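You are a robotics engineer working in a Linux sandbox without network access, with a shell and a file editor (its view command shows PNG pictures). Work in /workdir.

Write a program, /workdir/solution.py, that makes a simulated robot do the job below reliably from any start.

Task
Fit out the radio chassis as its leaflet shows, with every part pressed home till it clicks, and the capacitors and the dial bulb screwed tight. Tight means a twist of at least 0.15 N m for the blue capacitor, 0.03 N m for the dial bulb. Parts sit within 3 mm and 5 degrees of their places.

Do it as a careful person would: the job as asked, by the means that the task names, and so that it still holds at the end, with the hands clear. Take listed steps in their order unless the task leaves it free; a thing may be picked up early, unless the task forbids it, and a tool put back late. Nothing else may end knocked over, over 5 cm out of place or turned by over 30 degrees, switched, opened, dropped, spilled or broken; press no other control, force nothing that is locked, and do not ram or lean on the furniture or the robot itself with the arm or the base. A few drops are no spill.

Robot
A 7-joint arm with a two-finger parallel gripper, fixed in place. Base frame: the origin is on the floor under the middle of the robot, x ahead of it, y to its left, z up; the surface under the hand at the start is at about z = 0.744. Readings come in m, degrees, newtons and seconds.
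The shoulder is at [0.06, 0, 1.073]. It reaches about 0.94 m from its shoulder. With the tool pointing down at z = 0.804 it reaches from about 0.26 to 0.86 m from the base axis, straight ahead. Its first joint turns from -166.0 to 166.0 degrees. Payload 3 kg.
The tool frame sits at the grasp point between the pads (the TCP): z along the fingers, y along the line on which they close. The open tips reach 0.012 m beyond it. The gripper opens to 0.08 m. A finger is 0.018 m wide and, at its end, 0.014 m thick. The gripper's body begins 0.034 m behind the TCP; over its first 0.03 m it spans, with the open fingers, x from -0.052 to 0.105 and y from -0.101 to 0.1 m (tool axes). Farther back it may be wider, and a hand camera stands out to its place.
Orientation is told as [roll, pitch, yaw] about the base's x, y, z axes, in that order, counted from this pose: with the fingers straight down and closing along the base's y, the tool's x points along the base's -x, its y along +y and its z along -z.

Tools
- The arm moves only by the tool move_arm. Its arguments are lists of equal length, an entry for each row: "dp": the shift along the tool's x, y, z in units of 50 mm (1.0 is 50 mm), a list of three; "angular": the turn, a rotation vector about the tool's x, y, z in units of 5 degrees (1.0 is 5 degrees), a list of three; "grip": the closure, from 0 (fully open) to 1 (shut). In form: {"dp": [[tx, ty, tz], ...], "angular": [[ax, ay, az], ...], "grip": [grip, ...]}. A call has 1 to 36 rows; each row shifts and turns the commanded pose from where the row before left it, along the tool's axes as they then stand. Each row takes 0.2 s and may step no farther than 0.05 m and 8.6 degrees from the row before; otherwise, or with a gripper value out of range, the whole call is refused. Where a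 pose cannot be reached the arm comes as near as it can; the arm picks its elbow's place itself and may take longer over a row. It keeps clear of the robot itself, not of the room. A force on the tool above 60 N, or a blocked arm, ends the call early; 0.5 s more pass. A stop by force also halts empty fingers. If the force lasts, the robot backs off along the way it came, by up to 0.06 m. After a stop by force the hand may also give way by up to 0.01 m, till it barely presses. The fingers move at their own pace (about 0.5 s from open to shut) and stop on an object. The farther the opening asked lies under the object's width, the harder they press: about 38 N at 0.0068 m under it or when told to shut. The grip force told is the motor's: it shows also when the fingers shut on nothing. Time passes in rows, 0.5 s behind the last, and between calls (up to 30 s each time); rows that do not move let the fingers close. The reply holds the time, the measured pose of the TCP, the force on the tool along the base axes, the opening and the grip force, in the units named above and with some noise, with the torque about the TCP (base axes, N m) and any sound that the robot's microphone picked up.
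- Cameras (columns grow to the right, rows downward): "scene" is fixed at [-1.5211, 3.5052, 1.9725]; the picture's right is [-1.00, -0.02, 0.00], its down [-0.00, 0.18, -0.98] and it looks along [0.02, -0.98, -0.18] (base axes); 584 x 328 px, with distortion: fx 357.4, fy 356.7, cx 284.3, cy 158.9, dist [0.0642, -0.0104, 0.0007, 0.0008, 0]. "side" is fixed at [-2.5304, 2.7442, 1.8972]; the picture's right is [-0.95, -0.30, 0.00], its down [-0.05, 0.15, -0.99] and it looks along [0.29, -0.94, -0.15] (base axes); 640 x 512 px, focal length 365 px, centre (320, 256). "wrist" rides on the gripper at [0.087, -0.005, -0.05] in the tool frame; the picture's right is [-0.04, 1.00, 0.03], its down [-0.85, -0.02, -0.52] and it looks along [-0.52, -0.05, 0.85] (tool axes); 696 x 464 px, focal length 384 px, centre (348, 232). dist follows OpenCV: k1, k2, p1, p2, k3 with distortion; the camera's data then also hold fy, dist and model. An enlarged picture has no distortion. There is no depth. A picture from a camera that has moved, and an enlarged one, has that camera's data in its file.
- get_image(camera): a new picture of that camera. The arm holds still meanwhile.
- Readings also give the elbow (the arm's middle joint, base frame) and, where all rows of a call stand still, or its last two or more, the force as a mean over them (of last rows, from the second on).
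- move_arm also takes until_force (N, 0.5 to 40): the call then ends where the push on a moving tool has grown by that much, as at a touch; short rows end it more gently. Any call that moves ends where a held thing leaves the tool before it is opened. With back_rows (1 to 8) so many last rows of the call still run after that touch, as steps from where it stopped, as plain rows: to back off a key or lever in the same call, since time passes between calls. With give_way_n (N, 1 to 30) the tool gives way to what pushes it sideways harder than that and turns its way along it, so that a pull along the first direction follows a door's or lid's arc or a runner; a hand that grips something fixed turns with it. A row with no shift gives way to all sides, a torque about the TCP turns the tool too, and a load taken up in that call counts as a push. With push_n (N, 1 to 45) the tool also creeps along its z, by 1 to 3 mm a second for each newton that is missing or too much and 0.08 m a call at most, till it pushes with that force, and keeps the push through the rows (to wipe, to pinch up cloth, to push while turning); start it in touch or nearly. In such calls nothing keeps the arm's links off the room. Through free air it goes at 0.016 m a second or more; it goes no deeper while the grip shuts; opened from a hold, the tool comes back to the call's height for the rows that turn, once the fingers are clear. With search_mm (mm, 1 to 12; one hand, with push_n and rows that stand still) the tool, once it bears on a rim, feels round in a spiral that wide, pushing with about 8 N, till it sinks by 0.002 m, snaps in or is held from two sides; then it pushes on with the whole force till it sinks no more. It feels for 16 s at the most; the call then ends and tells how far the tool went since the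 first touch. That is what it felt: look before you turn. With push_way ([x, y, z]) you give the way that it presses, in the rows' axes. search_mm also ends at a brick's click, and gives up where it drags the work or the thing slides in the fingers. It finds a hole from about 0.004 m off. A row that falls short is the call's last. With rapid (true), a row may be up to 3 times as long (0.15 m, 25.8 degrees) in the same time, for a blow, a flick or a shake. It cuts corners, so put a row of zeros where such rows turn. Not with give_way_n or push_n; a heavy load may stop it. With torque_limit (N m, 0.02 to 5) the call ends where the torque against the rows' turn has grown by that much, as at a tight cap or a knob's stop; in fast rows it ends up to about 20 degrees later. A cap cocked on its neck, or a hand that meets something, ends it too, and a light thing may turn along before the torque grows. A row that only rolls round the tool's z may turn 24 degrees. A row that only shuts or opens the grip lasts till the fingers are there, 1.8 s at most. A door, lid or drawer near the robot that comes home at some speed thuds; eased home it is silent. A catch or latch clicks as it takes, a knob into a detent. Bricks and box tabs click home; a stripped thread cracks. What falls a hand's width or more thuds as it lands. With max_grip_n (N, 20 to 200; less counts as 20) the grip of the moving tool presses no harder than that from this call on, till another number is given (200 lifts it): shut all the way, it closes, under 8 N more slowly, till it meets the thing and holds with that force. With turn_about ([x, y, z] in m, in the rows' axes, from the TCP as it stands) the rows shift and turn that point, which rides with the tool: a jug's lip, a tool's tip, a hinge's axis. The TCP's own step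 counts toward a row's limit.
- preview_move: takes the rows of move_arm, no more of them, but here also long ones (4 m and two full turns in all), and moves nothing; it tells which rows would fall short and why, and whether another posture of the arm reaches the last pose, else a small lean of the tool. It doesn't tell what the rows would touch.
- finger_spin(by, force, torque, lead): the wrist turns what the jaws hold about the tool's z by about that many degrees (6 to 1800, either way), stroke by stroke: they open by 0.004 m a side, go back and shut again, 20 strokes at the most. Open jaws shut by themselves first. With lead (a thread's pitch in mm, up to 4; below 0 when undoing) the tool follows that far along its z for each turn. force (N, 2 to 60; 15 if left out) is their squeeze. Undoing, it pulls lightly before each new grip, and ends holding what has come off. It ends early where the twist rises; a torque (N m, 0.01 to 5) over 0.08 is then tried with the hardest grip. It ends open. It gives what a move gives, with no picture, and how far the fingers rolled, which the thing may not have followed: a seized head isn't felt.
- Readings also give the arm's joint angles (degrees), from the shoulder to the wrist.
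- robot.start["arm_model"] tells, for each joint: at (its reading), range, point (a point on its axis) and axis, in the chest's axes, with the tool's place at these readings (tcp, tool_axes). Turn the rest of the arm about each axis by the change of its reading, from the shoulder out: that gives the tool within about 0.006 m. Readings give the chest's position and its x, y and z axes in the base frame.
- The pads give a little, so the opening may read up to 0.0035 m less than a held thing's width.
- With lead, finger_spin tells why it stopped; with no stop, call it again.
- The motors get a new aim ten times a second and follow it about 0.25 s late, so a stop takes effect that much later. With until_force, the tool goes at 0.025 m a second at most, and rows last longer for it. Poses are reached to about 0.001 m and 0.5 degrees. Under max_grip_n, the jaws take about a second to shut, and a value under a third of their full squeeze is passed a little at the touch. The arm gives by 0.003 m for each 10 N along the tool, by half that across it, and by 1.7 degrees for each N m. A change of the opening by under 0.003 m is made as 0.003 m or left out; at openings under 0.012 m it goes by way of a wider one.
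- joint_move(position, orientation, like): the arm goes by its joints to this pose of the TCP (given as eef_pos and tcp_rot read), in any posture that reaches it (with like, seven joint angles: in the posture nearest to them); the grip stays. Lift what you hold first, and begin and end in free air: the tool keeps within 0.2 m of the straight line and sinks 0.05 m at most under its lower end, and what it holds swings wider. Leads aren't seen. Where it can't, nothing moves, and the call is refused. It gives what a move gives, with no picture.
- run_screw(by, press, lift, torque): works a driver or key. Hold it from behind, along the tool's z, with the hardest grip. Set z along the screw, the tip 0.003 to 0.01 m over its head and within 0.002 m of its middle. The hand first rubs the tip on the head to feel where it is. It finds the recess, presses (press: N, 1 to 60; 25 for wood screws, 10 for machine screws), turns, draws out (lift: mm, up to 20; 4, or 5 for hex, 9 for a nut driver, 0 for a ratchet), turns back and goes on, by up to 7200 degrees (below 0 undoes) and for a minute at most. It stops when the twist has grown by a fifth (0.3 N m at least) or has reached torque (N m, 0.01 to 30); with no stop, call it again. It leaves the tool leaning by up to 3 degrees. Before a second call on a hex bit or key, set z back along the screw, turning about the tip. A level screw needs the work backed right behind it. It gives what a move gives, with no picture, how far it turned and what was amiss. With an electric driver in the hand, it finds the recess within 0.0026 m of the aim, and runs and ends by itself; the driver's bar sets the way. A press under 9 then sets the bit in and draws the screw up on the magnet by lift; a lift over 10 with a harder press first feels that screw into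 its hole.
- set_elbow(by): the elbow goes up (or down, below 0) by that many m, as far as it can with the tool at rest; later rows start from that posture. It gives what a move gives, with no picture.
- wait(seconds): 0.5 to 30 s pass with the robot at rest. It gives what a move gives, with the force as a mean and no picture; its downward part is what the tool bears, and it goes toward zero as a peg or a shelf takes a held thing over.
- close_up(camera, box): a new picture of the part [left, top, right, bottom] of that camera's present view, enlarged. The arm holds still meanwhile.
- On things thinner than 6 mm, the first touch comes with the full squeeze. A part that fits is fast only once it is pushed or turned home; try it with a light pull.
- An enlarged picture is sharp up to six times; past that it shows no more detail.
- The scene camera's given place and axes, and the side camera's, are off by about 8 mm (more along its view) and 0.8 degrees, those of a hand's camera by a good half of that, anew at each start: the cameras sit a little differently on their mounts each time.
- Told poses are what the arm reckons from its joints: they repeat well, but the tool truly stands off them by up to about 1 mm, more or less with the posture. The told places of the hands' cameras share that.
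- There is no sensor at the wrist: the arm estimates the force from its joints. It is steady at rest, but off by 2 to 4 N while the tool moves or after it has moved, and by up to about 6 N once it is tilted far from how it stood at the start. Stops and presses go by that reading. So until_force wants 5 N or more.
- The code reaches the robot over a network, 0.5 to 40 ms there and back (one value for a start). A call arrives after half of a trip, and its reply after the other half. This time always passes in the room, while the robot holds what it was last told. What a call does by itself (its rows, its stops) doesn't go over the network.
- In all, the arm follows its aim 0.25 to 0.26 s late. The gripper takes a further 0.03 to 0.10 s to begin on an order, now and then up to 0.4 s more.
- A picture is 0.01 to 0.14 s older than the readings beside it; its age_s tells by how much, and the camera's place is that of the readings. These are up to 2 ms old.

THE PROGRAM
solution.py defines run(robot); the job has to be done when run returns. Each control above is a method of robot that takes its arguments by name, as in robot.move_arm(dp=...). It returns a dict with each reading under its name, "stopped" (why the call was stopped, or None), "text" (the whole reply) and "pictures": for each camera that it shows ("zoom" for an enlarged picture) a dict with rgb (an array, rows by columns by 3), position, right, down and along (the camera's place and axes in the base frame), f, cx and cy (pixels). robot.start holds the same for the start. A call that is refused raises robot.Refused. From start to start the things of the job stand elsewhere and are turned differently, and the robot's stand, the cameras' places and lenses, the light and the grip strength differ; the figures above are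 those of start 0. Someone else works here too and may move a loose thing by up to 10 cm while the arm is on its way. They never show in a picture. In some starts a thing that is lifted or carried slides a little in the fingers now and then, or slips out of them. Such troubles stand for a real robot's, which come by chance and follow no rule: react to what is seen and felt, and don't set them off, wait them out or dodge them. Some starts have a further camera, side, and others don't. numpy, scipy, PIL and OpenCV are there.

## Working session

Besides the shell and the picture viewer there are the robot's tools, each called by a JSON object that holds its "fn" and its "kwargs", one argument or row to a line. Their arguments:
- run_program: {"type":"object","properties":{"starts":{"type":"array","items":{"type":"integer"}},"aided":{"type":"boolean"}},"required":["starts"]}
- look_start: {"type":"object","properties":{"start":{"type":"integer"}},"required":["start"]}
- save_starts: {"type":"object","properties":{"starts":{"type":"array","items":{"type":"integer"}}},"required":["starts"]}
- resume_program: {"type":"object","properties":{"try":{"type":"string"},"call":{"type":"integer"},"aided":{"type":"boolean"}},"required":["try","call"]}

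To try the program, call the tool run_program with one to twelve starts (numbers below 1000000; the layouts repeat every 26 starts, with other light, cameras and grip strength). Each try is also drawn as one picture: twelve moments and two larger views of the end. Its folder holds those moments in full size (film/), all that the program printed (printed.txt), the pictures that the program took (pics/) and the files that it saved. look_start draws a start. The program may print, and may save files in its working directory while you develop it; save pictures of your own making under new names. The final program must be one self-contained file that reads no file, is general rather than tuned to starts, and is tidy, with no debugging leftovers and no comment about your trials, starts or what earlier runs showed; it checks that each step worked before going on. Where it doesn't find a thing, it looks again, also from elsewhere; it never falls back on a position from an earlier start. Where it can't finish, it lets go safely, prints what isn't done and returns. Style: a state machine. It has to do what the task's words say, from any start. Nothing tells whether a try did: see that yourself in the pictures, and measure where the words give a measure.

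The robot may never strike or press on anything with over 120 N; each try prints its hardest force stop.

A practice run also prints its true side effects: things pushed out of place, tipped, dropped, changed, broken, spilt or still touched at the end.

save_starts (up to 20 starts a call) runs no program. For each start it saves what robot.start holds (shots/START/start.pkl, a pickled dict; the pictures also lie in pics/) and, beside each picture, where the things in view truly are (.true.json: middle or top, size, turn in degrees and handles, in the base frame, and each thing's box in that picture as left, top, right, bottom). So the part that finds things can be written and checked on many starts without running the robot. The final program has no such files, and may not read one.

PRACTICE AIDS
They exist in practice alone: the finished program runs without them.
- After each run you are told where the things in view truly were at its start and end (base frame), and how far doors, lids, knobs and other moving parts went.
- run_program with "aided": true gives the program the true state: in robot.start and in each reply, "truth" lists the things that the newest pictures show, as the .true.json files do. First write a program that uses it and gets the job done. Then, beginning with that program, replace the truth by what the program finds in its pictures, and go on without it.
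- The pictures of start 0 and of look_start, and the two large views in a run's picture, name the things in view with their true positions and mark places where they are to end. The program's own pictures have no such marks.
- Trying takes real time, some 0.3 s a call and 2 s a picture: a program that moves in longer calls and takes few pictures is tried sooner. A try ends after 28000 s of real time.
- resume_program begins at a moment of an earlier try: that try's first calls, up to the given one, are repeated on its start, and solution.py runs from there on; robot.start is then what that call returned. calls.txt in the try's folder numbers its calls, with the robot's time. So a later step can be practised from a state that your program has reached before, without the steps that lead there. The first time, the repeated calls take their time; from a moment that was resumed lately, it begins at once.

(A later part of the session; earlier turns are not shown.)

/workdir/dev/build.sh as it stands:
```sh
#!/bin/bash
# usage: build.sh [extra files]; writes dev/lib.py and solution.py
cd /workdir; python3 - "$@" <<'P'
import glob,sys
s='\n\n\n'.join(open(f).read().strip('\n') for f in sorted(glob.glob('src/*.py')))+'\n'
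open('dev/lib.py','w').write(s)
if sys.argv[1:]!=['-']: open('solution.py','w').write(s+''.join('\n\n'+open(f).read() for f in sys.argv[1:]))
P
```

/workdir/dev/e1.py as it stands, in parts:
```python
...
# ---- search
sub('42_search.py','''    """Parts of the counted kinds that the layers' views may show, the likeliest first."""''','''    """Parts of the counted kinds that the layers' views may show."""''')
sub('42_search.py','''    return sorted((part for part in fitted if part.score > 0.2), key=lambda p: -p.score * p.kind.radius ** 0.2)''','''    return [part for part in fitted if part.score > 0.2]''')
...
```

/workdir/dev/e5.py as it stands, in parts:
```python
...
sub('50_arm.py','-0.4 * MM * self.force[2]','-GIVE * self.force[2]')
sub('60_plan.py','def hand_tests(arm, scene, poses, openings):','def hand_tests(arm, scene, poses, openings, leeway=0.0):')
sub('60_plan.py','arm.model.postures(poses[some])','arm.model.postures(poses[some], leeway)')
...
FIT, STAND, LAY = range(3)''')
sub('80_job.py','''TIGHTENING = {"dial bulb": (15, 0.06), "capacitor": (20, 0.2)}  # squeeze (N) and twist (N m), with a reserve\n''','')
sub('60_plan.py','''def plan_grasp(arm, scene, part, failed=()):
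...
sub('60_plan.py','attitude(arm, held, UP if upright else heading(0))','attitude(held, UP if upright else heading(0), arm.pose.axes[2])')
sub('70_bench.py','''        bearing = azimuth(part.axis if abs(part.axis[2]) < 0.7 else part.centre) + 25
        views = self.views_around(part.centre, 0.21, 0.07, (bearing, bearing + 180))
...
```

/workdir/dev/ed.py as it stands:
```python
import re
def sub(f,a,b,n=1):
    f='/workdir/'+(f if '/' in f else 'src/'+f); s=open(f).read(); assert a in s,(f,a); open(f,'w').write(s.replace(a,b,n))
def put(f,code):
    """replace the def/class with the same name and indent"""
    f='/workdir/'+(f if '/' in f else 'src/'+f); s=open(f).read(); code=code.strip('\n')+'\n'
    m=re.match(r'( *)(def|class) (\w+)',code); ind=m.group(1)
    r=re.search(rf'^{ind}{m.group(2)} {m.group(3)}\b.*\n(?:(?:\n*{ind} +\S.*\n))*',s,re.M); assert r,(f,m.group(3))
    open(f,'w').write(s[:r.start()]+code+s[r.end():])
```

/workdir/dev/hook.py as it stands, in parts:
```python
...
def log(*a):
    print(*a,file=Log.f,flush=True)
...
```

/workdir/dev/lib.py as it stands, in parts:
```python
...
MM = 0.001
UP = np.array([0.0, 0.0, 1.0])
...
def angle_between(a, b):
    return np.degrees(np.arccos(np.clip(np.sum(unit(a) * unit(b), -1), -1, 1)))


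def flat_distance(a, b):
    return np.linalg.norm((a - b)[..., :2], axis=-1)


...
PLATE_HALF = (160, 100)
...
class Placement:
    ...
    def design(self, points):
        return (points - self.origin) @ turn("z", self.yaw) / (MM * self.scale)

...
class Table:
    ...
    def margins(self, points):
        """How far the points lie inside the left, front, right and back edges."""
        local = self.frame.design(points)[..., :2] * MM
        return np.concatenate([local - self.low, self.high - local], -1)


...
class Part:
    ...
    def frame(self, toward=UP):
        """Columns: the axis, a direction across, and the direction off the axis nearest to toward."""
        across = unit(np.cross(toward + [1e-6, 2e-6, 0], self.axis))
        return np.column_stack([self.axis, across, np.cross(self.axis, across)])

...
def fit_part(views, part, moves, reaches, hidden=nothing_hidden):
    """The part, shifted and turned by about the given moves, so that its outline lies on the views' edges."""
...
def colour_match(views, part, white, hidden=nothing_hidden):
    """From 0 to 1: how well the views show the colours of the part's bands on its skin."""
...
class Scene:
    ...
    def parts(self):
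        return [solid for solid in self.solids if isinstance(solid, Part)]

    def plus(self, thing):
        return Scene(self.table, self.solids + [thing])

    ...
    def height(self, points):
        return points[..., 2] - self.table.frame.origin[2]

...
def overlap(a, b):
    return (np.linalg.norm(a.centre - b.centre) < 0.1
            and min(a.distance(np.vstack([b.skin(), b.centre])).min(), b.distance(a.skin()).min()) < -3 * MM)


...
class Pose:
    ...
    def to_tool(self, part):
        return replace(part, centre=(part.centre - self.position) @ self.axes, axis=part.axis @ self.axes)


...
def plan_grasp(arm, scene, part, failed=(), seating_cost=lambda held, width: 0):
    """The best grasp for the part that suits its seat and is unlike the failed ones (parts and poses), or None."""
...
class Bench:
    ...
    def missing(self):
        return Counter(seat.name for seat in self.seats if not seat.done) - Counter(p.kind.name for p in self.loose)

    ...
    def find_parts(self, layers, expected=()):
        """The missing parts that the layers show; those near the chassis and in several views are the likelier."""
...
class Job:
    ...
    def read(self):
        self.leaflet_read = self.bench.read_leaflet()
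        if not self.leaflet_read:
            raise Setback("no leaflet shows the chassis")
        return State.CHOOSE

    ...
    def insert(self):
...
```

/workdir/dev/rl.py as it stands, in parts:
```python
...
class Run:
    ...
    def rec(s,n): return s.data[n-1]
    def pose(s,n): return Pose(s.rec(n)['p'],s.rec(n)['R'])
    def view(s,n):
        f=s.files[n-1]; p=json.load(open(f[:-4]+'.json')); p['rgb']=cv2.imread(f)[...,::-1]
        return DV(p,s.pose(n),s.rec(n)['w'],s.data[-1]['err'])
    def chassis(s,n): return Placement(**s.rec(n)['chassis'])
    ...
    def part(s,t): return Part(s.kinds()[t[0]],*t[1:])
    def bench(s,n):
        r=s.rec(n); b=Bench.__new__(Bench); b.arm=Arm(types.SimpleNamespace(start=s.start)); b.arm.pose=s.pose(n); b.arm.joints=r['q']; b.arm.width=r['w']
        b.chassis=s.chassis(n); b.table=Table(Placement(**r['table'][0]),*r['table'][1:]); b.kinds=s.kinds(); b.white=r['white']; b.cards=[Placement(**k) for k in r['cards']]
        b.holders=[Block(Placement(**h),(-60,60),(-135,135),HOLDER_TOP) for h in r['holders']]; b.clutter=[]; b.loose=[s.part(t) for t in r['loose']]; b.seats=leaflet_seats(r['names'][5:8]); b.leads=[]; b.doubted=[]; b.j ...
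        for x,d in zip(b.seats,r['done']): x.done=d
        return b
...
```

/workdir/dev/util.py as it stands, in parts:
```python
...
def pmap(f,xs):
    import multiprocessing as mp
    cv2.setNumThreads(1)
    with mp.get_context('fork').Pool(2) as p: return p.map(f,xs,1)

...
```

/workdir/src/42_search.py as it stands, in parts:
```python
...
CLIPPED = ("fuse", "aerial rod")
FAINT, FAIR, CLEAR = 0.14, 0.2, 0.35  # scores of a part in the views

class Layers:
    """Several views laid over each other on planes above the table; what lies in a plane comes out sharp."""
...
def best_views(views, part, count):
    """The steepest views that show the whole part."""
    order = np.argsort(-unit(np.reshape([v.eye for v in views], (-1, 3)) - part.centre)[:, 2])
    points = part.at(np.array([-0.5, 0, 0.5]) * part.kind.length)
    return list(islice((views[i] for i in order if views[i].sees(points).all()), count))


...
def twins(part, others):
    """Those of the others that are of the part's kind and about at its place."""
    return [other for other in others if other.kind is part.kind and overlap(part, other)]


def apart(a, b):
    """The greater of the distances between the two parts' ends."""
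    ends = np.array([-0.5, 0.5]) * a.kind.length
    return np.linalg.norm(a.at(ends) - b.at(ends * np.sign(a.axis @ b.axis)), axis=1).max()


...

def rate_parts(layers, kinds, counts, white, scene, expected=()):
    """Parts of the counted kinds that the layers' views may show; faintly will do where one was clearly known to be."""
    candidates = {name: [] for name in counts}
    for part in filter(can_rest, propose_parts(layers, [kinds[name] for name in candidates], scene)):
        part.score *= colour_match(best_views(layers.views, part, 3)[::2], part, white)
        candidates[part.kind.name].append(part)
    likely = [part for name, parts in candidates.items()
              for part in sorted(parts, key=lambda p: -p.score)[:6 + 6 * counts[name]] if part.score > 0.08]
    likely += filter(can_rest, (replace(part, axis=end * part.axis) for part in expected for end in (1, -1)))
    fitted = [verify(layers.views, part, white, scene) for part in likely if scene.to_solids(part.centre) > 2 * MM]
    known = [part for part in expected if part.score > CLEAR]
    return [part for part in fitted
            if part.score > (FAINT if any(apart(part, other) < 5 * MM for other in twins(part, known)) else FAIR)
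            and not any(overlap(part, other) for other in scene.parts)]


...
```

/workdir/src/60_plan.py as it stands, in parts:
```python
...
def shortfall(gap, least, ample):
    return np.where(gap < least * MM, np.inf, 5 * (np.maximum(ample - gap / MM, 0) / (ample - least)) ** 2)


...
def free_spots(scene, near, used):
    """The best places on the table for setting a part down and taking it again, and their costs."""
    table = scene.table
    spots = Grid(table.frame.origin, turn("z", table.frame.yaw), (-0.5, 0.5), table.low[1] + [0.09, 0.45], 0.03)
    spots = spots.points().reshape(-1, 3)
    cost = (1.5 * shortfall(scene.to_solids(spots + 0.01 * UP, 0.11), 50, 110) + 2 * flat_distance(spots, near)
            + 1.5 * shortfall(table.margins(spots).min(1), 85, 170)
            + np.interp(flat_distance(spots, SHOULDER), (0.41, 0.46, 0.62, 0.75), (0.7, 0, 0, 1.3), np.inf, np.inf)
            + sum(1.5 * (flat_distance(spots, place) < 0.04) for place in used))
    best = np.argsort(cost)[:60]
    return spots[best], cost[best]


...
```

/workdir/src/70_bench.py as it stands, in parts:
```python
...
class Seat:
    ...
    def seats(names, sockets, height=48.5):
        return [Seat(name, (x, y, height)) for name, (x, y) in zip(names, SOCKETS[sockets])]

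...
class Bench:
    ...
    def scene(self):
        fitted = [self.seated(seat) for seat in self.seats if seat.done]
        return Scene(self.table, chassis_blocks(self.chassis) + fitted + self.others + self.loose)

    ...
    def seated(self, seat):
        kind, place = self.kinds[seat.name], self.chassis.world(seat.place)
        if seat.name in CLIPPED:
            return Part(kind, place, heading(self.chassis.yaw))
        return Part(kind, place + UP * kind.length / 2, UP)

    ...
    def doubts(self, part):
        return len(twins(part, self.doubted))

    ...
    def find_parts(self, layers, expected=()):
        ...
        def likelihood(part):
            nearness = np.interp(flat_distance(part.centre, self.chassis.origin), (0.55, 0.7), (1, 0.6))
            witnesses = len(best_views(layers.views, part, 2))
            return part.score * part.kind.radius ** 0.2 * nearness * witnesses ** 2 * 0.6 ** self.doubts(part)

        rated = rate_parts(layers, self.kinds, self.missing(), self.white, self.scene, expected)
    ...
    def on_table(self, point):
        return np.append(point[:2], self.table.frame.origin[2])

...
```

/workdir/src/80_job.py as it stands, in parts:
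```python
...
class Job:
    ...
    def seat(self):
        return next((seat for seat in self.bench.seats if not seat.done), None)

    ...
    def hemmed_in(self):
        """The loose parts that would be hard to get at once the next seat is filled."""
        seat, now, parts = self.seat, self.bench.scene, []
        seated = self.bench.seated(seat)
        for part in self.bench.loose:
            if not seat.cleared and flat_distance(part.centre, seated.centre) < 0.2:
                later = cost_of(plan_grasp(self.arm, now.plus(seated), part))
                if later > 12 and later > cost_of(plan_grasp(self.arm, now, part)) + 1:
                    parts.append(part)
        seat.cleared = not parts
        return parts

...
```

```bash
cd /workdir; f=runs/044_start48/log.txt; grep -n -A6 "grasp coil use2 c2" $f | cut -c1-200 | head -12; grep -n -A14 "TEST left" $f | cut -c1-200 | head -20;  grep -n -B2 -A14 "grasp capacitor" $f | cut -c1-200 | head -24
```

```text
131:   !! SETBACK TEST left [0.595 0.173 0.857] [ -3.  23.  21. 124. -14.  35.  -6.]
132-[510s #380 p85 cpu31] RECOVER dial bulb
133-[512s #381 p85 cpu31] RETAKE dial bulb
134-   chassis True moved [ 0.2 -0.3  0. ] 0.12 err [-0.2 -1.2]
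135-   sight retake dial bulb s0.58 tilt 0 (true 0) err [-0.8 -0.8 -0.3] off [-0.   0.2  4.9]
136-   chassis True moved [-0. -0.  0.] 0.01 err [-0.2 -1.2]
137-   sight retake dial bulb s0.58 tilt 0 (true 0) err [-0.8 -0.8 -0.2] off [-0.   0.2  1. ]
138-[533s #393 p88 cpu31] SCREW dial bulb
139-      #394 finger_spin {'by': 1400, 'lead': 1.5, 'force': 15, 'torque': 0.06} [594.4 173.4 803.1] F [-0.5, 0.8, 1.4] T [-0.35, 0.13, 0.31] w 0.021 | mean force: [-0.5, 0.98, 1.38] / fingers rolled
140-      #395 finger_spin {'by': 600, 'lead': 1.5, 'force': 15, 'torque': 0.06} [594.1 173.2 803.1] F [0.2, 0.5, -0.4] T [-0.27, 0.09, 0.14] w 0.0213 | mean force: [0.22, 0.44, -0.33] / fingers rolle
141-      #396 finger_spin {'by': 200, 'lead': 1.5, 'force': 15, 'torque': 0.06} [594.2 173.9 802.5] F [-0.2, 2.3, 2.1] T [-0.54, 0.04, 0.06] w 0.0203 | mean force: [-0.34, 2.34, 2.02] / fingers rolle
142-      #397 finger_spin {'by': 200, 'lead': 1.5, 'force': 30, 'torque': 0.06} [594.1 174.  802.5] F [-1.2, 1.5, 1.6] T [-0.3, -0.13, 0.19] w 0.0199 | mean force: [-1.15, 1.58, 1.58] / fingers rolle
143-[648s #399 p88 cpu31] CHECK dial bulb
144-   chassis True moved [-0.3  0.5  0.2] -0.03 err [-0.5 -0.7]
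145-   sight check dial bulb s0.74 tilt 0 (true 0) err [-1.1 -0.3 -0.1] off [-0.1  0.1 -0. ]
168-[707s #446 p99 cpu34] INSPECT capacitor
169-   saw capacitor s0.72 tilt 90 (true 90) err [-0.7 -0.2 -0.4]
170:   grasp capacitor use2 c11.6 skew-90 lean-0 roll0 at [ 2. -0.  5.] w68.7 open76 xyz [ 0.88  -0.128  0.744]
171-[718s #452 p101 cpu34] PICK capacitor
172-   sight pick capacitor s0.70 tilt 90 (true 90) err [-1.   0.1 -0.4] off [-0.3  0.3  0. ]
173-      #458 move_arm {} [ 880.4 -128.1  748.2] F [-0.9, 1.4, 1.4] T [-0.38, 0.02, 0.09] w 0.0683 | mean force: [-0.78, 1.66, 1.74]
174-      #459 move_arm {} [ 880.1 -129.3  787.9] F [-0.6, 0.3, -2.1] T [-0.42, -0.13, -0.06] w 0.0283 | stopped in row 5: the held thing left the tool; the commanded pose is now the measured one
175-   !! SETBACK stopped in row 5: the held thing left the tool; the commanded pose is now the measured one [ 0.88  -0.129  0.788] [-7. 67. -3. 61.  8. 33. -9.]
176-[731s #459 p102 cpu34] RECOVER capacitor
177-[735s #461 p102 cpu34] SEARCH capacitor
178-[750s #473 p106 cpu36] INSPECT capacitor
179-   saw capacitor s0.76 tilt 90 (true 90) err [-0.2 -0.3  0. ]
180-   !! SETBACK the hand does not get at the capacitor [ 0.937 -0.015  0.976] [ -10.   56.   17.   58.  -33.   35. -162.]
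181-[758s #479 p108 cpu38] RECOVER capacitor
182-[758s #479 p108 cpu38] INSPECT capacitor
183-   saw capacitor s0.75 tilt 90 (true 90) err [-0.1 -0.3 -0.2]
184-   !! SETBACK the hand does not get at the capacitor [ 0.936 -0.015  0.976] [ -10.   56.   17.   59.  -34.   35. -162.]
```

```bash
cd /workdir && f=runs/044_start50/log.txt; grep -n -B5 -A1 "SETBACK the hand met" $f | head -8 | cut -c1-200; n=$(grep -n "INSERT glass" $f | head -1 | cut -d: -f1); sed -n "$n,+62p" $f | cut -c1-200
```

```text
162-   saw capacitor s0.65 tilt 90 (true 90) err [ 0.6  0.3 -0.6]
163-   grasp capacitor use2 c12.5 skew90 lean0 roll-0 at [ 2. -0. 10.] w67.6 open80 xyz [ 0.39  -0.63   0.758]
164-[698s #446 p98 cpu50] PICK capacitor
165-   sight pick capacitor s0.60 tilt 90 (true 90) err [ 0.8  0.2 -0. ] off [ 0.2 -0.1  0.5]
166-      #453 move_arm {'until_force': 7} [ 389.5 -630.3  776.7] F [1.6, -0.8, -1.8] T [0.12, 0.23, 0.13] w 0.08 | stopped in row 10: UF
167:   !! SETBACK the hand met something [ 0.39  -0.63   0.777] [ -68.   56.    7.   74.   -1.   58. -154.]
168-[708s #453 p99 cpu50] RECOVER capacitor
--
[1030s #610 p127 cpu56] INSERT glass valve
   held glass valve s0.70 tilt 0 (true 1) err [-0.6  1.  -0. ] | prior  [-0.1  0.5  0.4] slid 0.6
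   chassis True moved [-0.4  0.1  0.1] -0.05 err [-0.1  0.4]
   held glass valve s0.72 tilt 0 (true 0) err [-0.1  0.7  0.6] | prior  [-0.   0.8  0.7] slid 0.2
   chassis True moved [ 0.2  0.3 -0.1] -0.01 err [0.  0.6]
      #621 move_arm {'until_force': 7} [ 450.6 -328.5  844.3] F [1.8, -0.3, 0.2] T [0.08, -0.11, -0.07] w 0.0181 | stopped in row 10: UF
   !! SETBACK TEST left [ 0.45  -0.328  0.888] [-25.  11. -15. 136.   5.  34. -36.]
[1045s #623 p129 cpu56] RECOVER glass valve
[1047s #624 p129 cpu56] RETAKE glass valve
   chassis True moved [ 0.1 -0.1  0.2] 0.01 err [0.2 0.5]
   sight retake glass valve s0.16 tilt 0 (true 112) err [-16.6  21.1  11. ] off [-0.3  0.1 -4.7]
   chassis True moved [ 0. -0. -0.] -0.0 err [0.2 0.5]
   sight retake glass valve s0.12 tilt 0 (true 112) err [-16.6  21.   20.1] off [-0.3  0.1 -2.1]
[1060s #633 p132 cpu56] SURVEY glass valve
   found [('screening can', 0.66), ('glass valve', 0.52)] scale 0.9385897361333524
[1172s #741 p168 cpu64] INSPECT glass valve
   saw glass valve s0.56 tilt 90 (true 90) err [-0.   0.3 -1.1]
   grasp glass valve use2 c11.7 skew15 lean-10 roll-0 at [-1.  0.  7.] w25.0 open39 xyz [ 0.44  -0.603  0.755]
[1185s #747 p170 cpu64] PICK glass valve
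   sight pick glass valve s0.74 tilt 90 (true 90) err [ 0.2 -0.1 -1.1] off [ 0.2 -0.4  0.1]
      #754 move_arm {} [ 440.8 -601.6  762.1] F [4.4, -1.2, -1.1] T [0.12, 0.37, 0.17] w 0.0181 | mean force: [4.41, -1.21, -1.22]
[1198s #755 p171 cpu64] SET_DOWN glass valve
      #759 move_arm {'until_force': 7} [523.3 -82.9 762.2] F [0.0, 0.1, -2.4] T [-0.12, 0.04, 0.1] w 0.018 | stopped in row 13: UF
[1212s #761 p171 cpu65] INSPECT glass valve
   saw glass valve s0.52 tilt 89 (true 90) err [-0.4 -0.1 -1.4]
   grasp glass valve use1 c3.8 skew-0 lean45 roll0 at [ 4. -0. 17.] w19.5 open33 xyz [ 0.527 -0.088  0.755]
[1219s #768 p173 cpu65] PICK glass valve
   sight pick glass valve s0.50 tilt 89 (true 90) err [-0.7  0.1 -1.4] off [-0.3  0.2  0. ]
      #775 move_arm {} [519.3 -75.6 762.4] F [1.7, -2.0, -1.4] T [-0.16, -0.42, 0.07] w 0.0179 | mean force: [1.67, -1.98, -1.38]
[1233s #776 p174 cpu65] SET_DOWN glass valve
   held glass valve s0.62 tilt 0 (true 0) err [-1.1 -1.1  1.6] | prior  [-0.8 -1.   1.5] slid 0.4
      #782 move_arm {'until_force': 7} [531.1 -83.7 788.3] F [2.1, 0.0, 1.9] T [-0.2, 0.12, -0.06] w 0.0179 | stopped in row 13: UF
[1246s #784 p175 cpu65] INSPECT glass valve
   saw glass valve s0.30 tilt 0 (true 0) err [-0.4  0.4 -0. ]
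   grasp glass valve use0 c0.4 skew0 lean90 roll-0 at [-0. -0. 18.] w19.5 open34 xyz [ 0.525 -0.085  0.774]
[1256s #791 p177 cpu65] PICK glass valve
   sight pick glass valve s0.29 tilt 0 (true 0) err [-0.3  0.7 -0.1] off [ 0.1  0.3 -0. ]
      #798 move_arm {} [525.1 -84.7 791.5] F [1.9, -0.5, -0.8] T [-0.04, 0.24, 0.04] w 0.0181 | mean force: [1.77, -0.46, -0.94]
[1266s #799 p178 cpu65] INSERT glass valve
   held glass valve s0.69 tilt 1 (true 1) err [ 0.7  0.6 -0.1] | prior  [0.8 0.5 0.4] slid 0.4
   chassis True moved [-0.3 -0.2 -0.2] -0.04 err [-0.1  0.4]
      #806 move_arm {'until_force': 7} [ 450.3 -328.9  867.8] F [3.8, -0.6, -2.6] T [-0.12, 0.09, -0.03] w 0.0181 | stopped in row 2: UF
   !! SETBACK the hand met something [ 0.45  -0.329  0.868] [ -9.  16. -30. 135.  14.  32. -44.]
[1274s #806 p179 cpu66] RECOVER glass valve
[1277s #808 p179 cpu66] INSERT glass valve
   held glass valve s0.67 tilt 0 (true 1) err [-0.4  0.8  0.1] | prior  [0.  0.7 0.4] slid 0.6
   chassis True moved [0.1 0.2 0.1] -0.02 err [-0.   0.5]
      #814 move_arm {'until_force': 7} [ 450.6 -328.7  867.6] F [2.4, -1.3, -1.2] T [0.1, -0.01, -0.23] w 0.0181 | stopped in row 2: UF
   !! SETBACK the hand met something [ 0.451 -0.329  0.868] [-10.  16. -29. 135.  15.  32. -44.]
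[1282s #814 p180 cpu66] RECOVER glass valve
[1285s #816 p180 cpu66] SET_DOWN glass valve
   held glass valve s0.64 tilt 0 (true 2) err [-0.7  0.6  0.3] | prior  [-0.7  1.   0.2] slid 0.2
      #821 move_arm {'until_force': 7} [573.6 -50.4 791.1] F [2.7, -1.6, -3.1] T [0.26, 0.28, 0.09] w 0.0181 | stopped in row 13: UF
[1296s #823 p181 cpu66] INSPECT glass valve
   saw glass valve s0.27 tilt 0 (true 0) err [-0.3  0.8  0. ]
   grasp glass valve use0 c0.4 skew-0 lean90 roll-0 at [ 0.  0. 18.] w19.5 open34 xyz [ 0.573 -0.05   0.774]
[1304s #829 p183 cpu66] PICK glass valve
   sight pick glass valve s0.29 tilt 0 (true 0) err [ 0.   0.8 -0. ] off [ 0.4 -0.  -0. ]
      #836 move_arm {} [572.8 -49.6 791.3] F [1.1, 0.2, -1.1] T [-0.05, 0.0, 0.24] w 0.0181 | mean force: [1.48, -0.3, -0.83]
[1314s #837 p184 cpu66] INSERT glass valve
   held glass valve s0.70 tilt 0 (true 0) err [-0.   0.9 -0.2] | prior  [ 0.1  0.9 -0. ] slid 0.3
   chassis True moved [-0.  -0.1  0. ] 0.02 err [-0.   0.4]
      #844 move_arm {'until_force': 7} [ 450.9 -328.3  867.8] F [1.4, 0.0, 1.2] T [-0.02, 0.3, 0.01] w 0.0181 | stopped in row 3: UF
```

```bash
cd /workdir && f=runs/044_start50/log.txt; grep -n -B4 -A1 " w 0.0 \| w 0.0[0-9]* |.*" $f | grep -A200 "^3[5-9][0-9]" | grep -E "saw|grasp|#[0-9]+ move_arm \{\}" | cut -c1-150 | sed -n 1,24p; cd dev; export OMP_NUM_THREADS=1; python3 rl.py 044_start50 130 131 132 134
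```

```text
354-   saw glass valve s0.31 tilt 90 (true 0) err [-109.3  116.1  -16.6]
355-   grasp glass valve use1 c7.6 skew-0 lean45 roll-14 at [ 1.  0. 20.] w19.5 open33 xyz [0.415 0.031 0.757]
358:      #953 move_arm {} [405.   19.6 771.5] F [1.4, -3.3, -1.0] T [0.37, -0.22, 0.54] w 0.0 | mean force: [1.09, -3.22, -0.83]
363-   saw glass valve s0.20 tilt 88 at [ 0.303 -0.044  0.75 ]
364-   grasp glass valve use1 c4.6 skew-0 lean45 roll-0 at [ 2.  0. 19.] w19.5 open33 xyz [ 0.303 -0.044  0.75 ]
367:      #987 move_arm {} [314.5 -35.4 762.7] F [2.4, -0.2, 2.6] T [-0.14, -0.22, -0.2] w 0.0 | mean force: [2.54, -0.3, 2.22]
369-   saw glass valve s0.21 tilt 89 at [ 0.224 -0.1    0.75 ]
370-   grasp glass valve use2 c16.9 skew-90 lean0 roll-1 at [-7. -0. 12.] w55.4 open69 xyz [ 0.224 -0.1    0.75 ]
373:      #1003 move_arm {} [ 226.5 -102.5  763.7] F [2.3, -1.8, 0.1] T [0.14, 0.39, 0.09] w 0.0 | mean force: [2.0, -1.53, 0.12]
375-   saw glass valve s0.20 tilt 90 at [ 0.162 -0.144  0.749]
376-   grasp glass valve use2 c25.6 skew-90 lean0 roll-0 at [-7. -0. 12.] w55.4 open69 xyz [ 0.162 -0.144  0.749]
379:      #1019 move_arm {} [ 165.1 -147.   763.6] F [1.6, -0.2, -0.4] T [0.18, 0.38, 0.07] w 0.0 | mean force: [1.64, -0.25, -0.4]
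381-   saw glass valve s0.20 tilt 90 at [ 0.06  -0.217  0.754]
382-   grasp glass valve use1 c4.4 skew-0 lean45 roll0 at [ 2. -0. 19.] w19.5 open33 xyz [ 0.06  -0.217  0.754]
385:      #1035 move_arm {} [  47.8 -226.2  766.4] F [-1.5, -1.2, -0.9] T [0.04, -0.23, 0.17] w 0.0 | mean force: [-1.42, -1.19, -0.92]
387-   saw glass valve s0.21 tilt 91 at [ 0.053 -0.223  0.756]
388-   grasp glass valve use1 c6.4 skew0 lean50 roll0 at [-2.  0. 11.] w19.5 open33 xyz [ 0.053 -0.223  0.756]
391:      #1051 move_arm {} [  46.7 -227.7  764.9] F [0.6, -4.4, -1.0] T [0.32, -0.18, 0.47] w 0.0 | mean force: [0.6, -4.45, -1.04]
395-   saw glass valve s0.51 tilt 93 (true 90) err [-1.   0.7 -1.8]
396-   grasp glass valve use2 c8.6 skew0 lean-10 roll0 at [ 1. -0.  8.] w19.5 open33 xyz [ 0.665 -0.228  0.754]
399:      #1163 move_arm {} [ 665.5 -226.7  761.6] F [1.6, 0.1, -1.5] T [-0.14, -0.05, 0.09] w 0.018 | mean force: [1.58, 0.04, -1.43]
403-   saw glass valve s0.49 tilt 89 (true 90) err [-1.   0.8 -1.1]
404-   grasp glass valve use1 c3.2 skew0 lean45 roll-0 at [ 4. -0. 17.] w19.5 open33 xyz [ 0.62  -0.015  0.755]
407:      #1184 move_arm {} [627.  -28.6 763.4] F [1.9, -1.2, 1.0] T [0.03, 0.38, 0.02] w 0.018 | mean force: [1.84, -1.17, 1.03]
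```

View /workdir/pics/m.png

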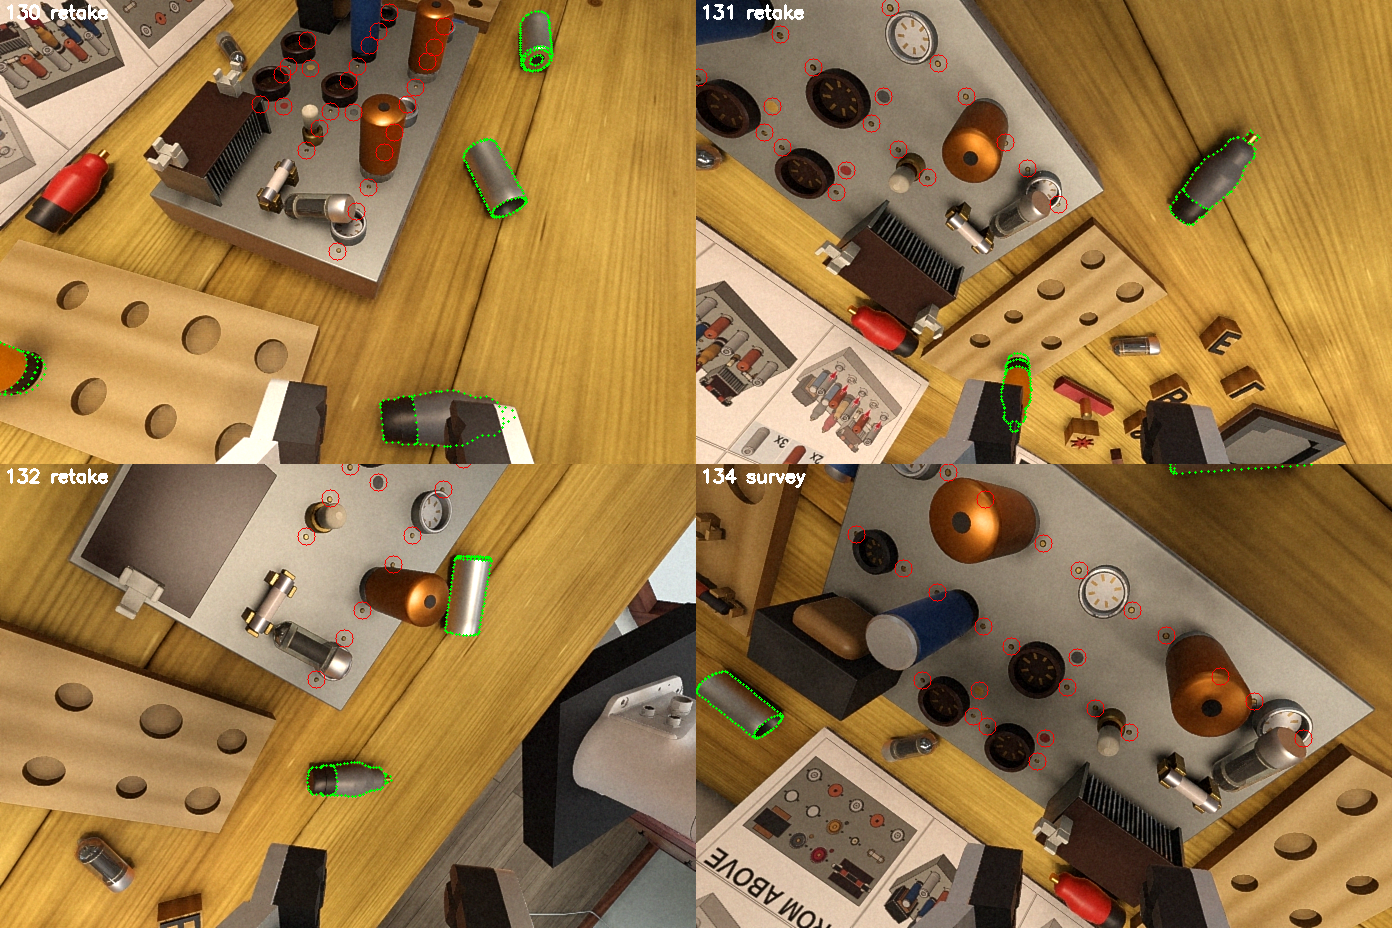

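```bash
cd /workdir && cat > dev/scores.py <<'E'
import re,glob,numpy as np,collections,sys
T=collections.defaultdict(list); F=collections.defaultdict(list); P=collections.defaultdict(list)
for f in sorted(glob.glob('/workdir/runs/0*/log.txt')):
    if f.split('/')[3][:3]<'033': continue
    for m in re.finditer(r'   (saw|sight pick) (.*?) s([\d.]+) tilt (\d+) (?:\(true (\d+)\) err \[(.*?)\]|at)',open(f).read()):
        k=(m.group(2),'up' if abs(int(m.group(4))-90)>45 else 'lies'); s=float(m.group(3))
        if m.group(6) is None: continue
        ok=np.linalg.norm(np.array(m.group(6).split(),float))<6
        if m.group(1)=='saw': (T if ok else F)[k].append((s,f.split('/')[3]))
        elif ok: P[k].append(s)
for k in sorted(T):
    s=np.array([x[0] for x in T[k]]); print(k,len(s),np.sort(s)[:5],np.median(s),'pick',np.sort(P[k])[:3],'FALSE',sorted([x[0] for x in F[k]])[::-1][:8])
E
python3 dev/scores.py; sed -n 346,362p runs/044_start50/log.txt | cut -c1-170
```

```text
('aerial rod', 'lies') 91 [0.53 0.53 0.54 0.55 0.55] 0.67 pick [0.48 0.5  0.52] FALSE []
('capacitor', 'lies') 169 [0.29 0.34 0.4  0.42 0.45] 0.66 pick [0.39 0.42 0.43] FALSE []
('capacitor', 'up') 98 [0.24 0.27 0.29 0.3  0.31] 0.4 pick [0.3  0.3  0.31] FALSE []
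('coil', 'lies') 151 [0.34 0.37 0.38 0.38 0.41] 0.59 pick [0.42 0.44 0.48] FALSE [0.22, 0.22]
('coil', 'up') 89 [0.27 0.29 0.3  0.31 0.31] 0.46 pick [0.37 0.37 0.38] FALSE []
('dial bulb', 'lies') 85 [0.56 0.58 0.59 0.59 0.59] 0.72 pick [0.28 0.39 0.4 ] FALSE []
('dial bulb', 'up') 46 [0.23 0.26 0.27 0.33 0.34] 0.45 pick [0.32 0.32 0.33] FALSE []
('fuse', 'lies') 93 [0.44 0.44 0.45 0.48 0.5 ] 0.59 pick [0.38 0.42 0.5 ] FALSE []
('glass valve', 'lies') 246 [0.26 0.28 0.31 0.31 0.33] 0.51 pick [0.3  0.33 0.33] FALSE [0.72, 0.65, 0.5, 0.31]
('glass valve', 'up') 130 [0.21 0.22 0.22 0.22 0.22] 0.32 pick [0.21 0.22 0.22] FALSE []
('gold valve', 'lies') 55 [0.43 0.43 0.44 0.45 0.47] 0.6 pick [0.39 0.48 0.5 ] FALSE []
('gold valve', 'up') 40 [0.19 0.23 0.25 0.26 0.27] 0.405 pick [0.22 0.28 0.31] FALSE []
('grey valve', 'lies') 56 [0.49 0.51 0.53 0.54 0.56] 0.66 pick [0.49 0.54 0.56] FALSE []
('grey valve', 'up') 40 [0.23 0.29 0.29 0.3  0.3 ] 0.395 pick [0.29 0.31 0.35] FALSE []
('red valve', 'lies') 54 [0.41 0.41 0.42 0.43 0.43] 0.57 pick [0.47 0.49 0.52] FALSE []
('red valve', 'up') 42 [0.24 0.25 0.26 0.27 0.3 ] 0.44 pick [0.38 0.42 0.43] FALSE []
('screening can', 'lies') 211 [0.49 0.53 0.53 0.53 0.56] 0.71 pick [0.34 0.37 0.37] FALSE []
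('screening can', 'up') 120 [0.4  0.44 0.45 0.47 0.48] 0.62 pick [0.45 0.46 0.5 ] FALSE []
   chassis True moved [-0.2  0.3 -0.3] -0.07 err [-0.2  0.5]
      #931 move_arm {'until_force': 7} [ 450.5 -328.4  868.2] F [1.5, -0.3, 1.0] T [-0.11, -0.13, 0.12] w 0.0181 | stopped in row 2: UF
   !! SETBACK the hand met something [ 0.451 -0.328  0.868] [-27.  14. -12. 136.   6.  31. -38.]
[1438s #931 p198 cpu68] RECOVER glass valve
[1441s #933 p198 cpu68] SET_DOWN glass valve
   held glass valve s0.70 tilt 0 (true 1) err [-0.2  0.8  0.6] | prior  [-0.3  1.   0.6] slid 0.4
      #938 move_arm {'until_force': 7} [523.4 -85.1 791.6] F [2.3, -1.5, -1.4] T [0.02, -0.03, 0.13] w 0.0181 | stopped in row 13: UF
[1452s #940 p199 cpu69] INSPECT glass valve
   saw glass valve s0.31 tilt 90 (true 0) err [-109.3  116.1  -16.6]
   grasp glass valve use1 c7.6 skew-0 lean45 roll-14 at [ 1.  0. 20.] w19.5 open33 xyz [0.415 0.031 0.757]
[1460s #946 p201 cpu69] PICK glass valve
   sight pick glass valve s0.18 tilt 90 at [0.414 0.032 0.757] off [-0.3  1.2  0. ]
      #953 move_arm {} [405.   19.6 771.5] F [1.4, -3.3, -1.0] T [0.37, -0.22, 0.54] w 0.0 | mean force: [1.09, -3.22, -0.83]
[1475s #955 p202 cpu69] INSPECT glass valve
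   MISSING {'glass valve': 1}
[1483s #962 p204 cpu69] SEARCH glass valve
[1494s #974 p208 cpu70] INSPECT glass valve
```

```bash
cd /workdir && export OMP_NUM_THREADS=1 && python3 - <<'E'
import sys; sys.path.insert(0,'dev')
from ed import *
S='42_search.py'
sub(S,'''def rate_parts(''','''def is_known(part, expected):
    return any(other.score > CLEAR and apart(part, other) < 5 * MM for other in twins(part, expected))


def rate_parts(''')
sub(S,'''    known = [part for part in expected if part.score > CLEAR]
    return [part for part in fitted
            if part.score > (FAINT if any(apart(part, other) < 5 * MM for other in twins(part, known)) else FAIR)
''','''    return [part for part in fitted
            if part.score > (FAINT if is_known(part, expected) else FAIR - 0.05 * abs(part.axis[2]))
''')
sub(S,"FAINT, FAIR, CLEAR = 0.14, 0.2, 0.35  # scores of a part in the views","FAINT, FAIR, CLEAR = 0.14, 0.24, 0.35  # scores of a part in the views; one that stands scores less")
sub('70_bench.py','''            return part.score * part.kind.radius ** 0.2 * nearness * witnesses ** 2 * 0.6 ** self.doubts(part)
''','''            belief = (1.7 if is_known(part, expected) else 1) * 0.6 ** self.doubts(part)
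            return part.score * part.kind.radius ** 0.2 * nearness * witnesses ** 2 * belief
''')
E
grep -n "FAIR\|PLATE_TOP =\|PLATE_TOP," src/*.py | cut -c1-140; dev/build.sh -; cd dev; cat > t64.py <<'E'
from rl import *
R=Run('044_start50')
for pics in (range(130,133),range(133,169)):
    b=R.bench(130); V=[R.view(n) for n in pics]; place=b.seated(b.seats[8]).centre
    for s in b.seats: s.done=s.name in('coil','dial bulb','fuse')
    b.seats[3].done=True
    L=Layers(V,b.on_table(place),0.0,(-.2,.2),(-.2,.2)); t=time.time()
    P=rate_parts(L,b.kinds,Counter({'glass valve':1}),b.white,b.scene); print(time.time()-t)
    T=[t for t in R.rec(131)['truth'] if 'glass' in t['name']]
    for p in sorted(P,key=lambda p:-p.score)[:6]:
        t=min(T,key=lambda t:np.linalg.norm(p.centre-t['centre'])); print(round(p.score,2),round(angle_between(p.axis,UP)),t['tilt'],((p.centre-t['centre'])*1000).round(1),b.chassis.design(np.array(t['centre'])).round())
    p=[p for p in sorted(P,key=lambda p:-p.score) if p.centre[2]>0.79]
    if p:
        g=plan_grasp(b.arm,b.scene.plus(p[0]),p[0]); print(g and (g.use,g.cost,g.pose.to_tool(p[0]).axis))
E
python3 t64.py
```

```text
src/20_chassis.py:5:PLATE_TOP = 45
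src/42_search.py:5:FAINT, FAIR, CLEAR = 0.14, 0.24, 0.35  # scores of a part in the views; one that stands scores less
src/42_search.py:86:            for top, floor in ((0, 0), (HOLDER_TOP, HOLDER_TOP), (PLATE_TOP, PLATE_TOP + 4))]
src/42_search.py:101:                     [-1, -1, PLATE_TOP, HOLDER_TOP, -1])
src/42_search.py:177:            if part.score > (FAINT if is_known(part, expected) else FAIR - 0.05 * abs(part.axis[2]))
0.25655341148376465
0.36 94 112 [-0.3  1.5 -2.6] [-128.  -36.   62.]
0.31 86 112 [ 0.1  1.2 -3. ] [-128.  -36.   62.]
(2, np.float64(9.071792971895423), array([-0.9848,  0.    , -0.1736]))
0.5754923820495605
0.52 90 90 [-0.4  0.4 -0.6] [ 58. 163.  11.]
0.37 92 112 [-0.3  1.3 -2.5] [-128.  -36.   62.]
0.33 89 112 [-0.3  1.4 -3.1] [-128.  -36.   62.]
(2, np.float64(9.86102248193084), array([-0.9397,  0.    , -0.342 ]))
```

```bash
cd /workdir && export OMP_NUM_THREADS=1 && python3 - <<'E'
import sys; sys.path.insert(0,'dev')
from ed import *
S='42_search.py'
put(S,'''
def verify(views, part, white, scene):
    """The part fitted to the views, with a score for both its outline and its colours; a lone view counts less."""
    views = best_views(views, part, 5)
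    if not views:
        return replace(part, score=0.0)
    spread, reaches = [0.004, 0.004, 0.002, 0.05, 0.05, 0.15], (0.005, 0.002)
    if abs(part.axis[2]) > 0.95:
        spread = [0.004, 0.004, 0.0002, 0.01, 0.01, 0]
    elif scene.height(part.centre) > 0.045:  # on the chassis, it may lie propped on a socket
        spread, reaches = [0.004, 0.004, 0.006, 0.3, 0.3, 0.15], (0.007, 0.005, 0.002)
    fitted = fit_part(views, part, np.diag(spread), reaches, scene.hidden)
    trust = 1 if len(views) > 1 else 0.55
    return replace(fitted, score=trust * fitted.score * colour_match(views, fitted, white, scene.hidden))
''')
E
grep -n "verify(" src/*.py | cut -c1-120; dev/build.sh -; cd dev; python3 t64.py; sed -n 1,22p ../src/20_chassis.py
```

```text
src/42_search.py:126:def verify(views, part, white, scene):
src/42_search.py:178:    fitted = [verify(layers.views, part, white, scene) for part in likely if scene.to_solids(part.c
0.27901721000671387
0.55 114 112 [-0.8  1.7 -0.5] [-128.  -36.   62.]
0.36 67 112 [-1.9  3.  -0.1] [-128.  -36.   62.]
(2, np.float64(8.896195407573451), array([-0.9848, -0.    ,  0.1736]))
0.5046515464782715
0.58 114 112 [-1.1  1.2 -0.6] [-128.  -36.   62.]
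0.52 90 90 [-0.4  0.4 -0.6] [ 58. 163.  11.]
0.42 68 112 [-1.8  2.1  0.8] [-128.  -36.   62.]
(2, np.float64(8.937059837548473), array([-0.9848, -0.    ,  0.1736]))
# ---------------------------------------------------------------- the chassis
# Sizes are those of the design in mm; the real set is larger or smaller by a measured scale.

PLATE_HALF = (160, 100)
PLATE_TOP = 45
SOCKET_RADIUS = {"valve": 17.5, "capacitor": 13, "glass": 14, "coil": 15, "bulb": 9}
SOCKETS = {"valve": [(5, 0), (45.8, 64), (-12.2, 64)],
           "capacitor": [(68, 0), (130, 0)],
           "glass": [(-128, -64), (0, -64), (128, -64)],
           "coil": [(-64, -64), (64, -64)],
           "bulb": [(-55, 0)]}
RIMS = np.array([(x, y, PLATE_TOP + 8, SOCKET_RADIUS[name] - 1)
                 for name, places in SOCKETS.items() for x, y in places], float)
MARKS = np.array([(x + side * (r + 6), y, PLATE_TOP + 0.4, 1.9) for x, y, _, r in RIMS for side in (-1, 1)]
                 + [(x - 16, y - 21, PLATE_TOP + 0.4, 4.2) for x, y in SOCKETS["valve"]], float)


@dataclass
class Placement:
    """Where something stands on the table: the middle of its foot, its turn and its scale."""
    origin: np.ndarray
    yaw: float
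```

```bash
cd /workdir && export OMP_NUM_THREADS=1 && python3 - <<'E'
import sys; sys.path.insert(0,'dev')
from ed import *
sub('80_job.py','''        """The loose parts that would be hard to get at once the next seat is filled."""''','''        """The loose parts that lie on the chassis, or would be hard to get at once the next seat is filled."""''')
sub('80_job.py','''            if not seat.cleared and flat_distance(part.centre, seated.centre) < 0.2:''','''            if (np.abs(self.bench.chassis.design(part.centre)[:2]) < PLATE_HALF).all():
                parts.append(part)
            elif not seat.cleared and flat_distance(part.centre, seated.centre) < 0.2:''')
sub('60_plan.py','''            + 1.5 * shortfall(table.margins(spots).min(1), 85, 170)
''','''            + np.interp(table.margins(spots).min(1), (0.085, 0.13, 0.17, 0.3), (8, 2, 0.45, 0), np.inf)
''')
E
dev/build.sh -; cd dev; cat > t65.py <<'E'
from rl import *
runs={}
for d in sorted(glob.glob('/workdir/runs/0[34]*')):
    if os.path.exists(d+'/log.pkl') and '044' not in d: runs[int(d.split('start')[1])%26]=d
def f(d):
    R=Run(d); n=next(r['pic'] for r in R.data if r['loose']); b=R.bench(n); old=b.loose; b.loose=[]
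    V=[R.view(r['pic']) for r in R.data[:n] if r['state']=='survey']; t=b.table
    L=Layers(V,t.frame.origin,t.frame.yaw,(-0.72,min(t.high[0],1)),(t.low[1],t.high[1]))
    rated=rate_parts(L,b.kinds,b.missing(),b.white,b.scene); lib.rate_parts=lambda *a:rated
    found=b.find_parts(L); lib.rate_parts=rate_parts
    bad=[(p.kind.name,round(p.score,2)) for p in found if not twins(p,old)]
    ph=sorted([p for p in rated if not any(overlap(p,o) for o in old)],key=lambda p:-p.score)
    on=lambda p:(np.abs(b.chassis.design(p.centre)[:2])<PLATE_HALF).all()
    g=lambda P:[(p.kind.name[:5],float(round(p.score,2)),int(abs(p.axis[2])>.7)) for p in P[:2]]
    return f"{d[14:]} {len(found)} bad{bad} min {min(p.score for p in found):.2f} chassis {g([p for p in ph if on(p)])} else {g([p for p in ph if not on(p)])}"
for s in pmap(f,[runs[k] for k in sorted(runs)]): print(s)
E
time python3 t65.py
```

```text
041_start130 16 bad[] min 0.37 chassis [] else []
041_start131 16 bad[] min 0.30 chassis [] else [('coil', 0.27, 0)]
041_start132 16 bad[] min 0.35 chassis [] else [('scree', 0.25, 0), ('dial ', 0.22, 1)]
042_start133 16 bad[] min 0.44 chassis [] else [('coil', 0.35, 0), ('coil', 0.33, 0)]
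042_start134 16 bad[] min 0.29 chassis [] else [('coil', 0.32, 0)]
042_start135 16 bad[] min 0.51 chassis [] else [('scree', 0.27, 0), ('scree', 0.26, 0)]
041_start136 16 bad[] min 0.43 chassis [] else [('coil', 0.28, 0), ('coil', 0.25, 0)]
042_start163 16 bad[] min 0.42 chassis [] else [('dial ', 0.2, 1)]
041_start138 16 bad[] min 0.42 chassis [] else [('coil', 0.33, 0), ('coil', 0.28, 0)]
042_start139 16 bad[] min 0.39 chassis [] else [('coil', 0.28, 0), ('coil', 0.25, 0)]
040_start114 16 bad[] min 0.40 chassis [] else [('scree', 0.32, 0), ('coil', 0.27, 0)]
042_start141 16 bad[] min 0.34 chassis [] else [('coil', 0.36, 0), ('coil', 0.29, 0)]
043_start168 16 bad[] min 0.39 chassis [] else [('coil', 0.35, 0), ('coil', 0.31, 0)]
041_start143 16 bad[] min 0.44 chassis [] else [('scree', 0.32, 0), ('scree', 0.31, 0)]
038_start92 16 bad[] min 0.32 chassis [] else [('coil', 0.32, 0), ('coil', 0.31, 0)]
041_start145 16 bad[] min 0.39 chassis [] else []
040_start120 16 bad[] min 0.35 chassis [] else []
040_start121 16 bad[] min 0.46 chassis [] else [('fuse', 0.39, 0), ('fuse', 0.38, 0)]
043_start148 16 bad[] min 0.38 chassis [] else [('coil', 0.35, 0), ('scree', 0.24, 0)]
042_start149 16 bad[] min 0.36 chassis [] else [('coil', 0.37, 0), ('coil', 0.34, 0)]
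043_start20 16 bad[] min 0.36 chassis [] else [('scree', 0.27, 0), ('coil', 0.26, 0)]
043_start21 16 bad[] min 0.39 chassis [] else []
043_start22 16 bad[] min 0.51 chassis [] else [('coil', 0.3, 0), ('coil', 0.28, 0)]
043_start23 16 bad[] min 0.31 chassis [] else [('scree', 0.24, 0)]
043_start24 16 bad[] min 0.32 chassis [] else []
043_start25 16 bad[] min 0.47 chassis [] else [('scree', 0.3, 0), ('scree', 0.29, 0)]
real	2m56.447s
user	5m43.782s
sys	0m0.907s
```

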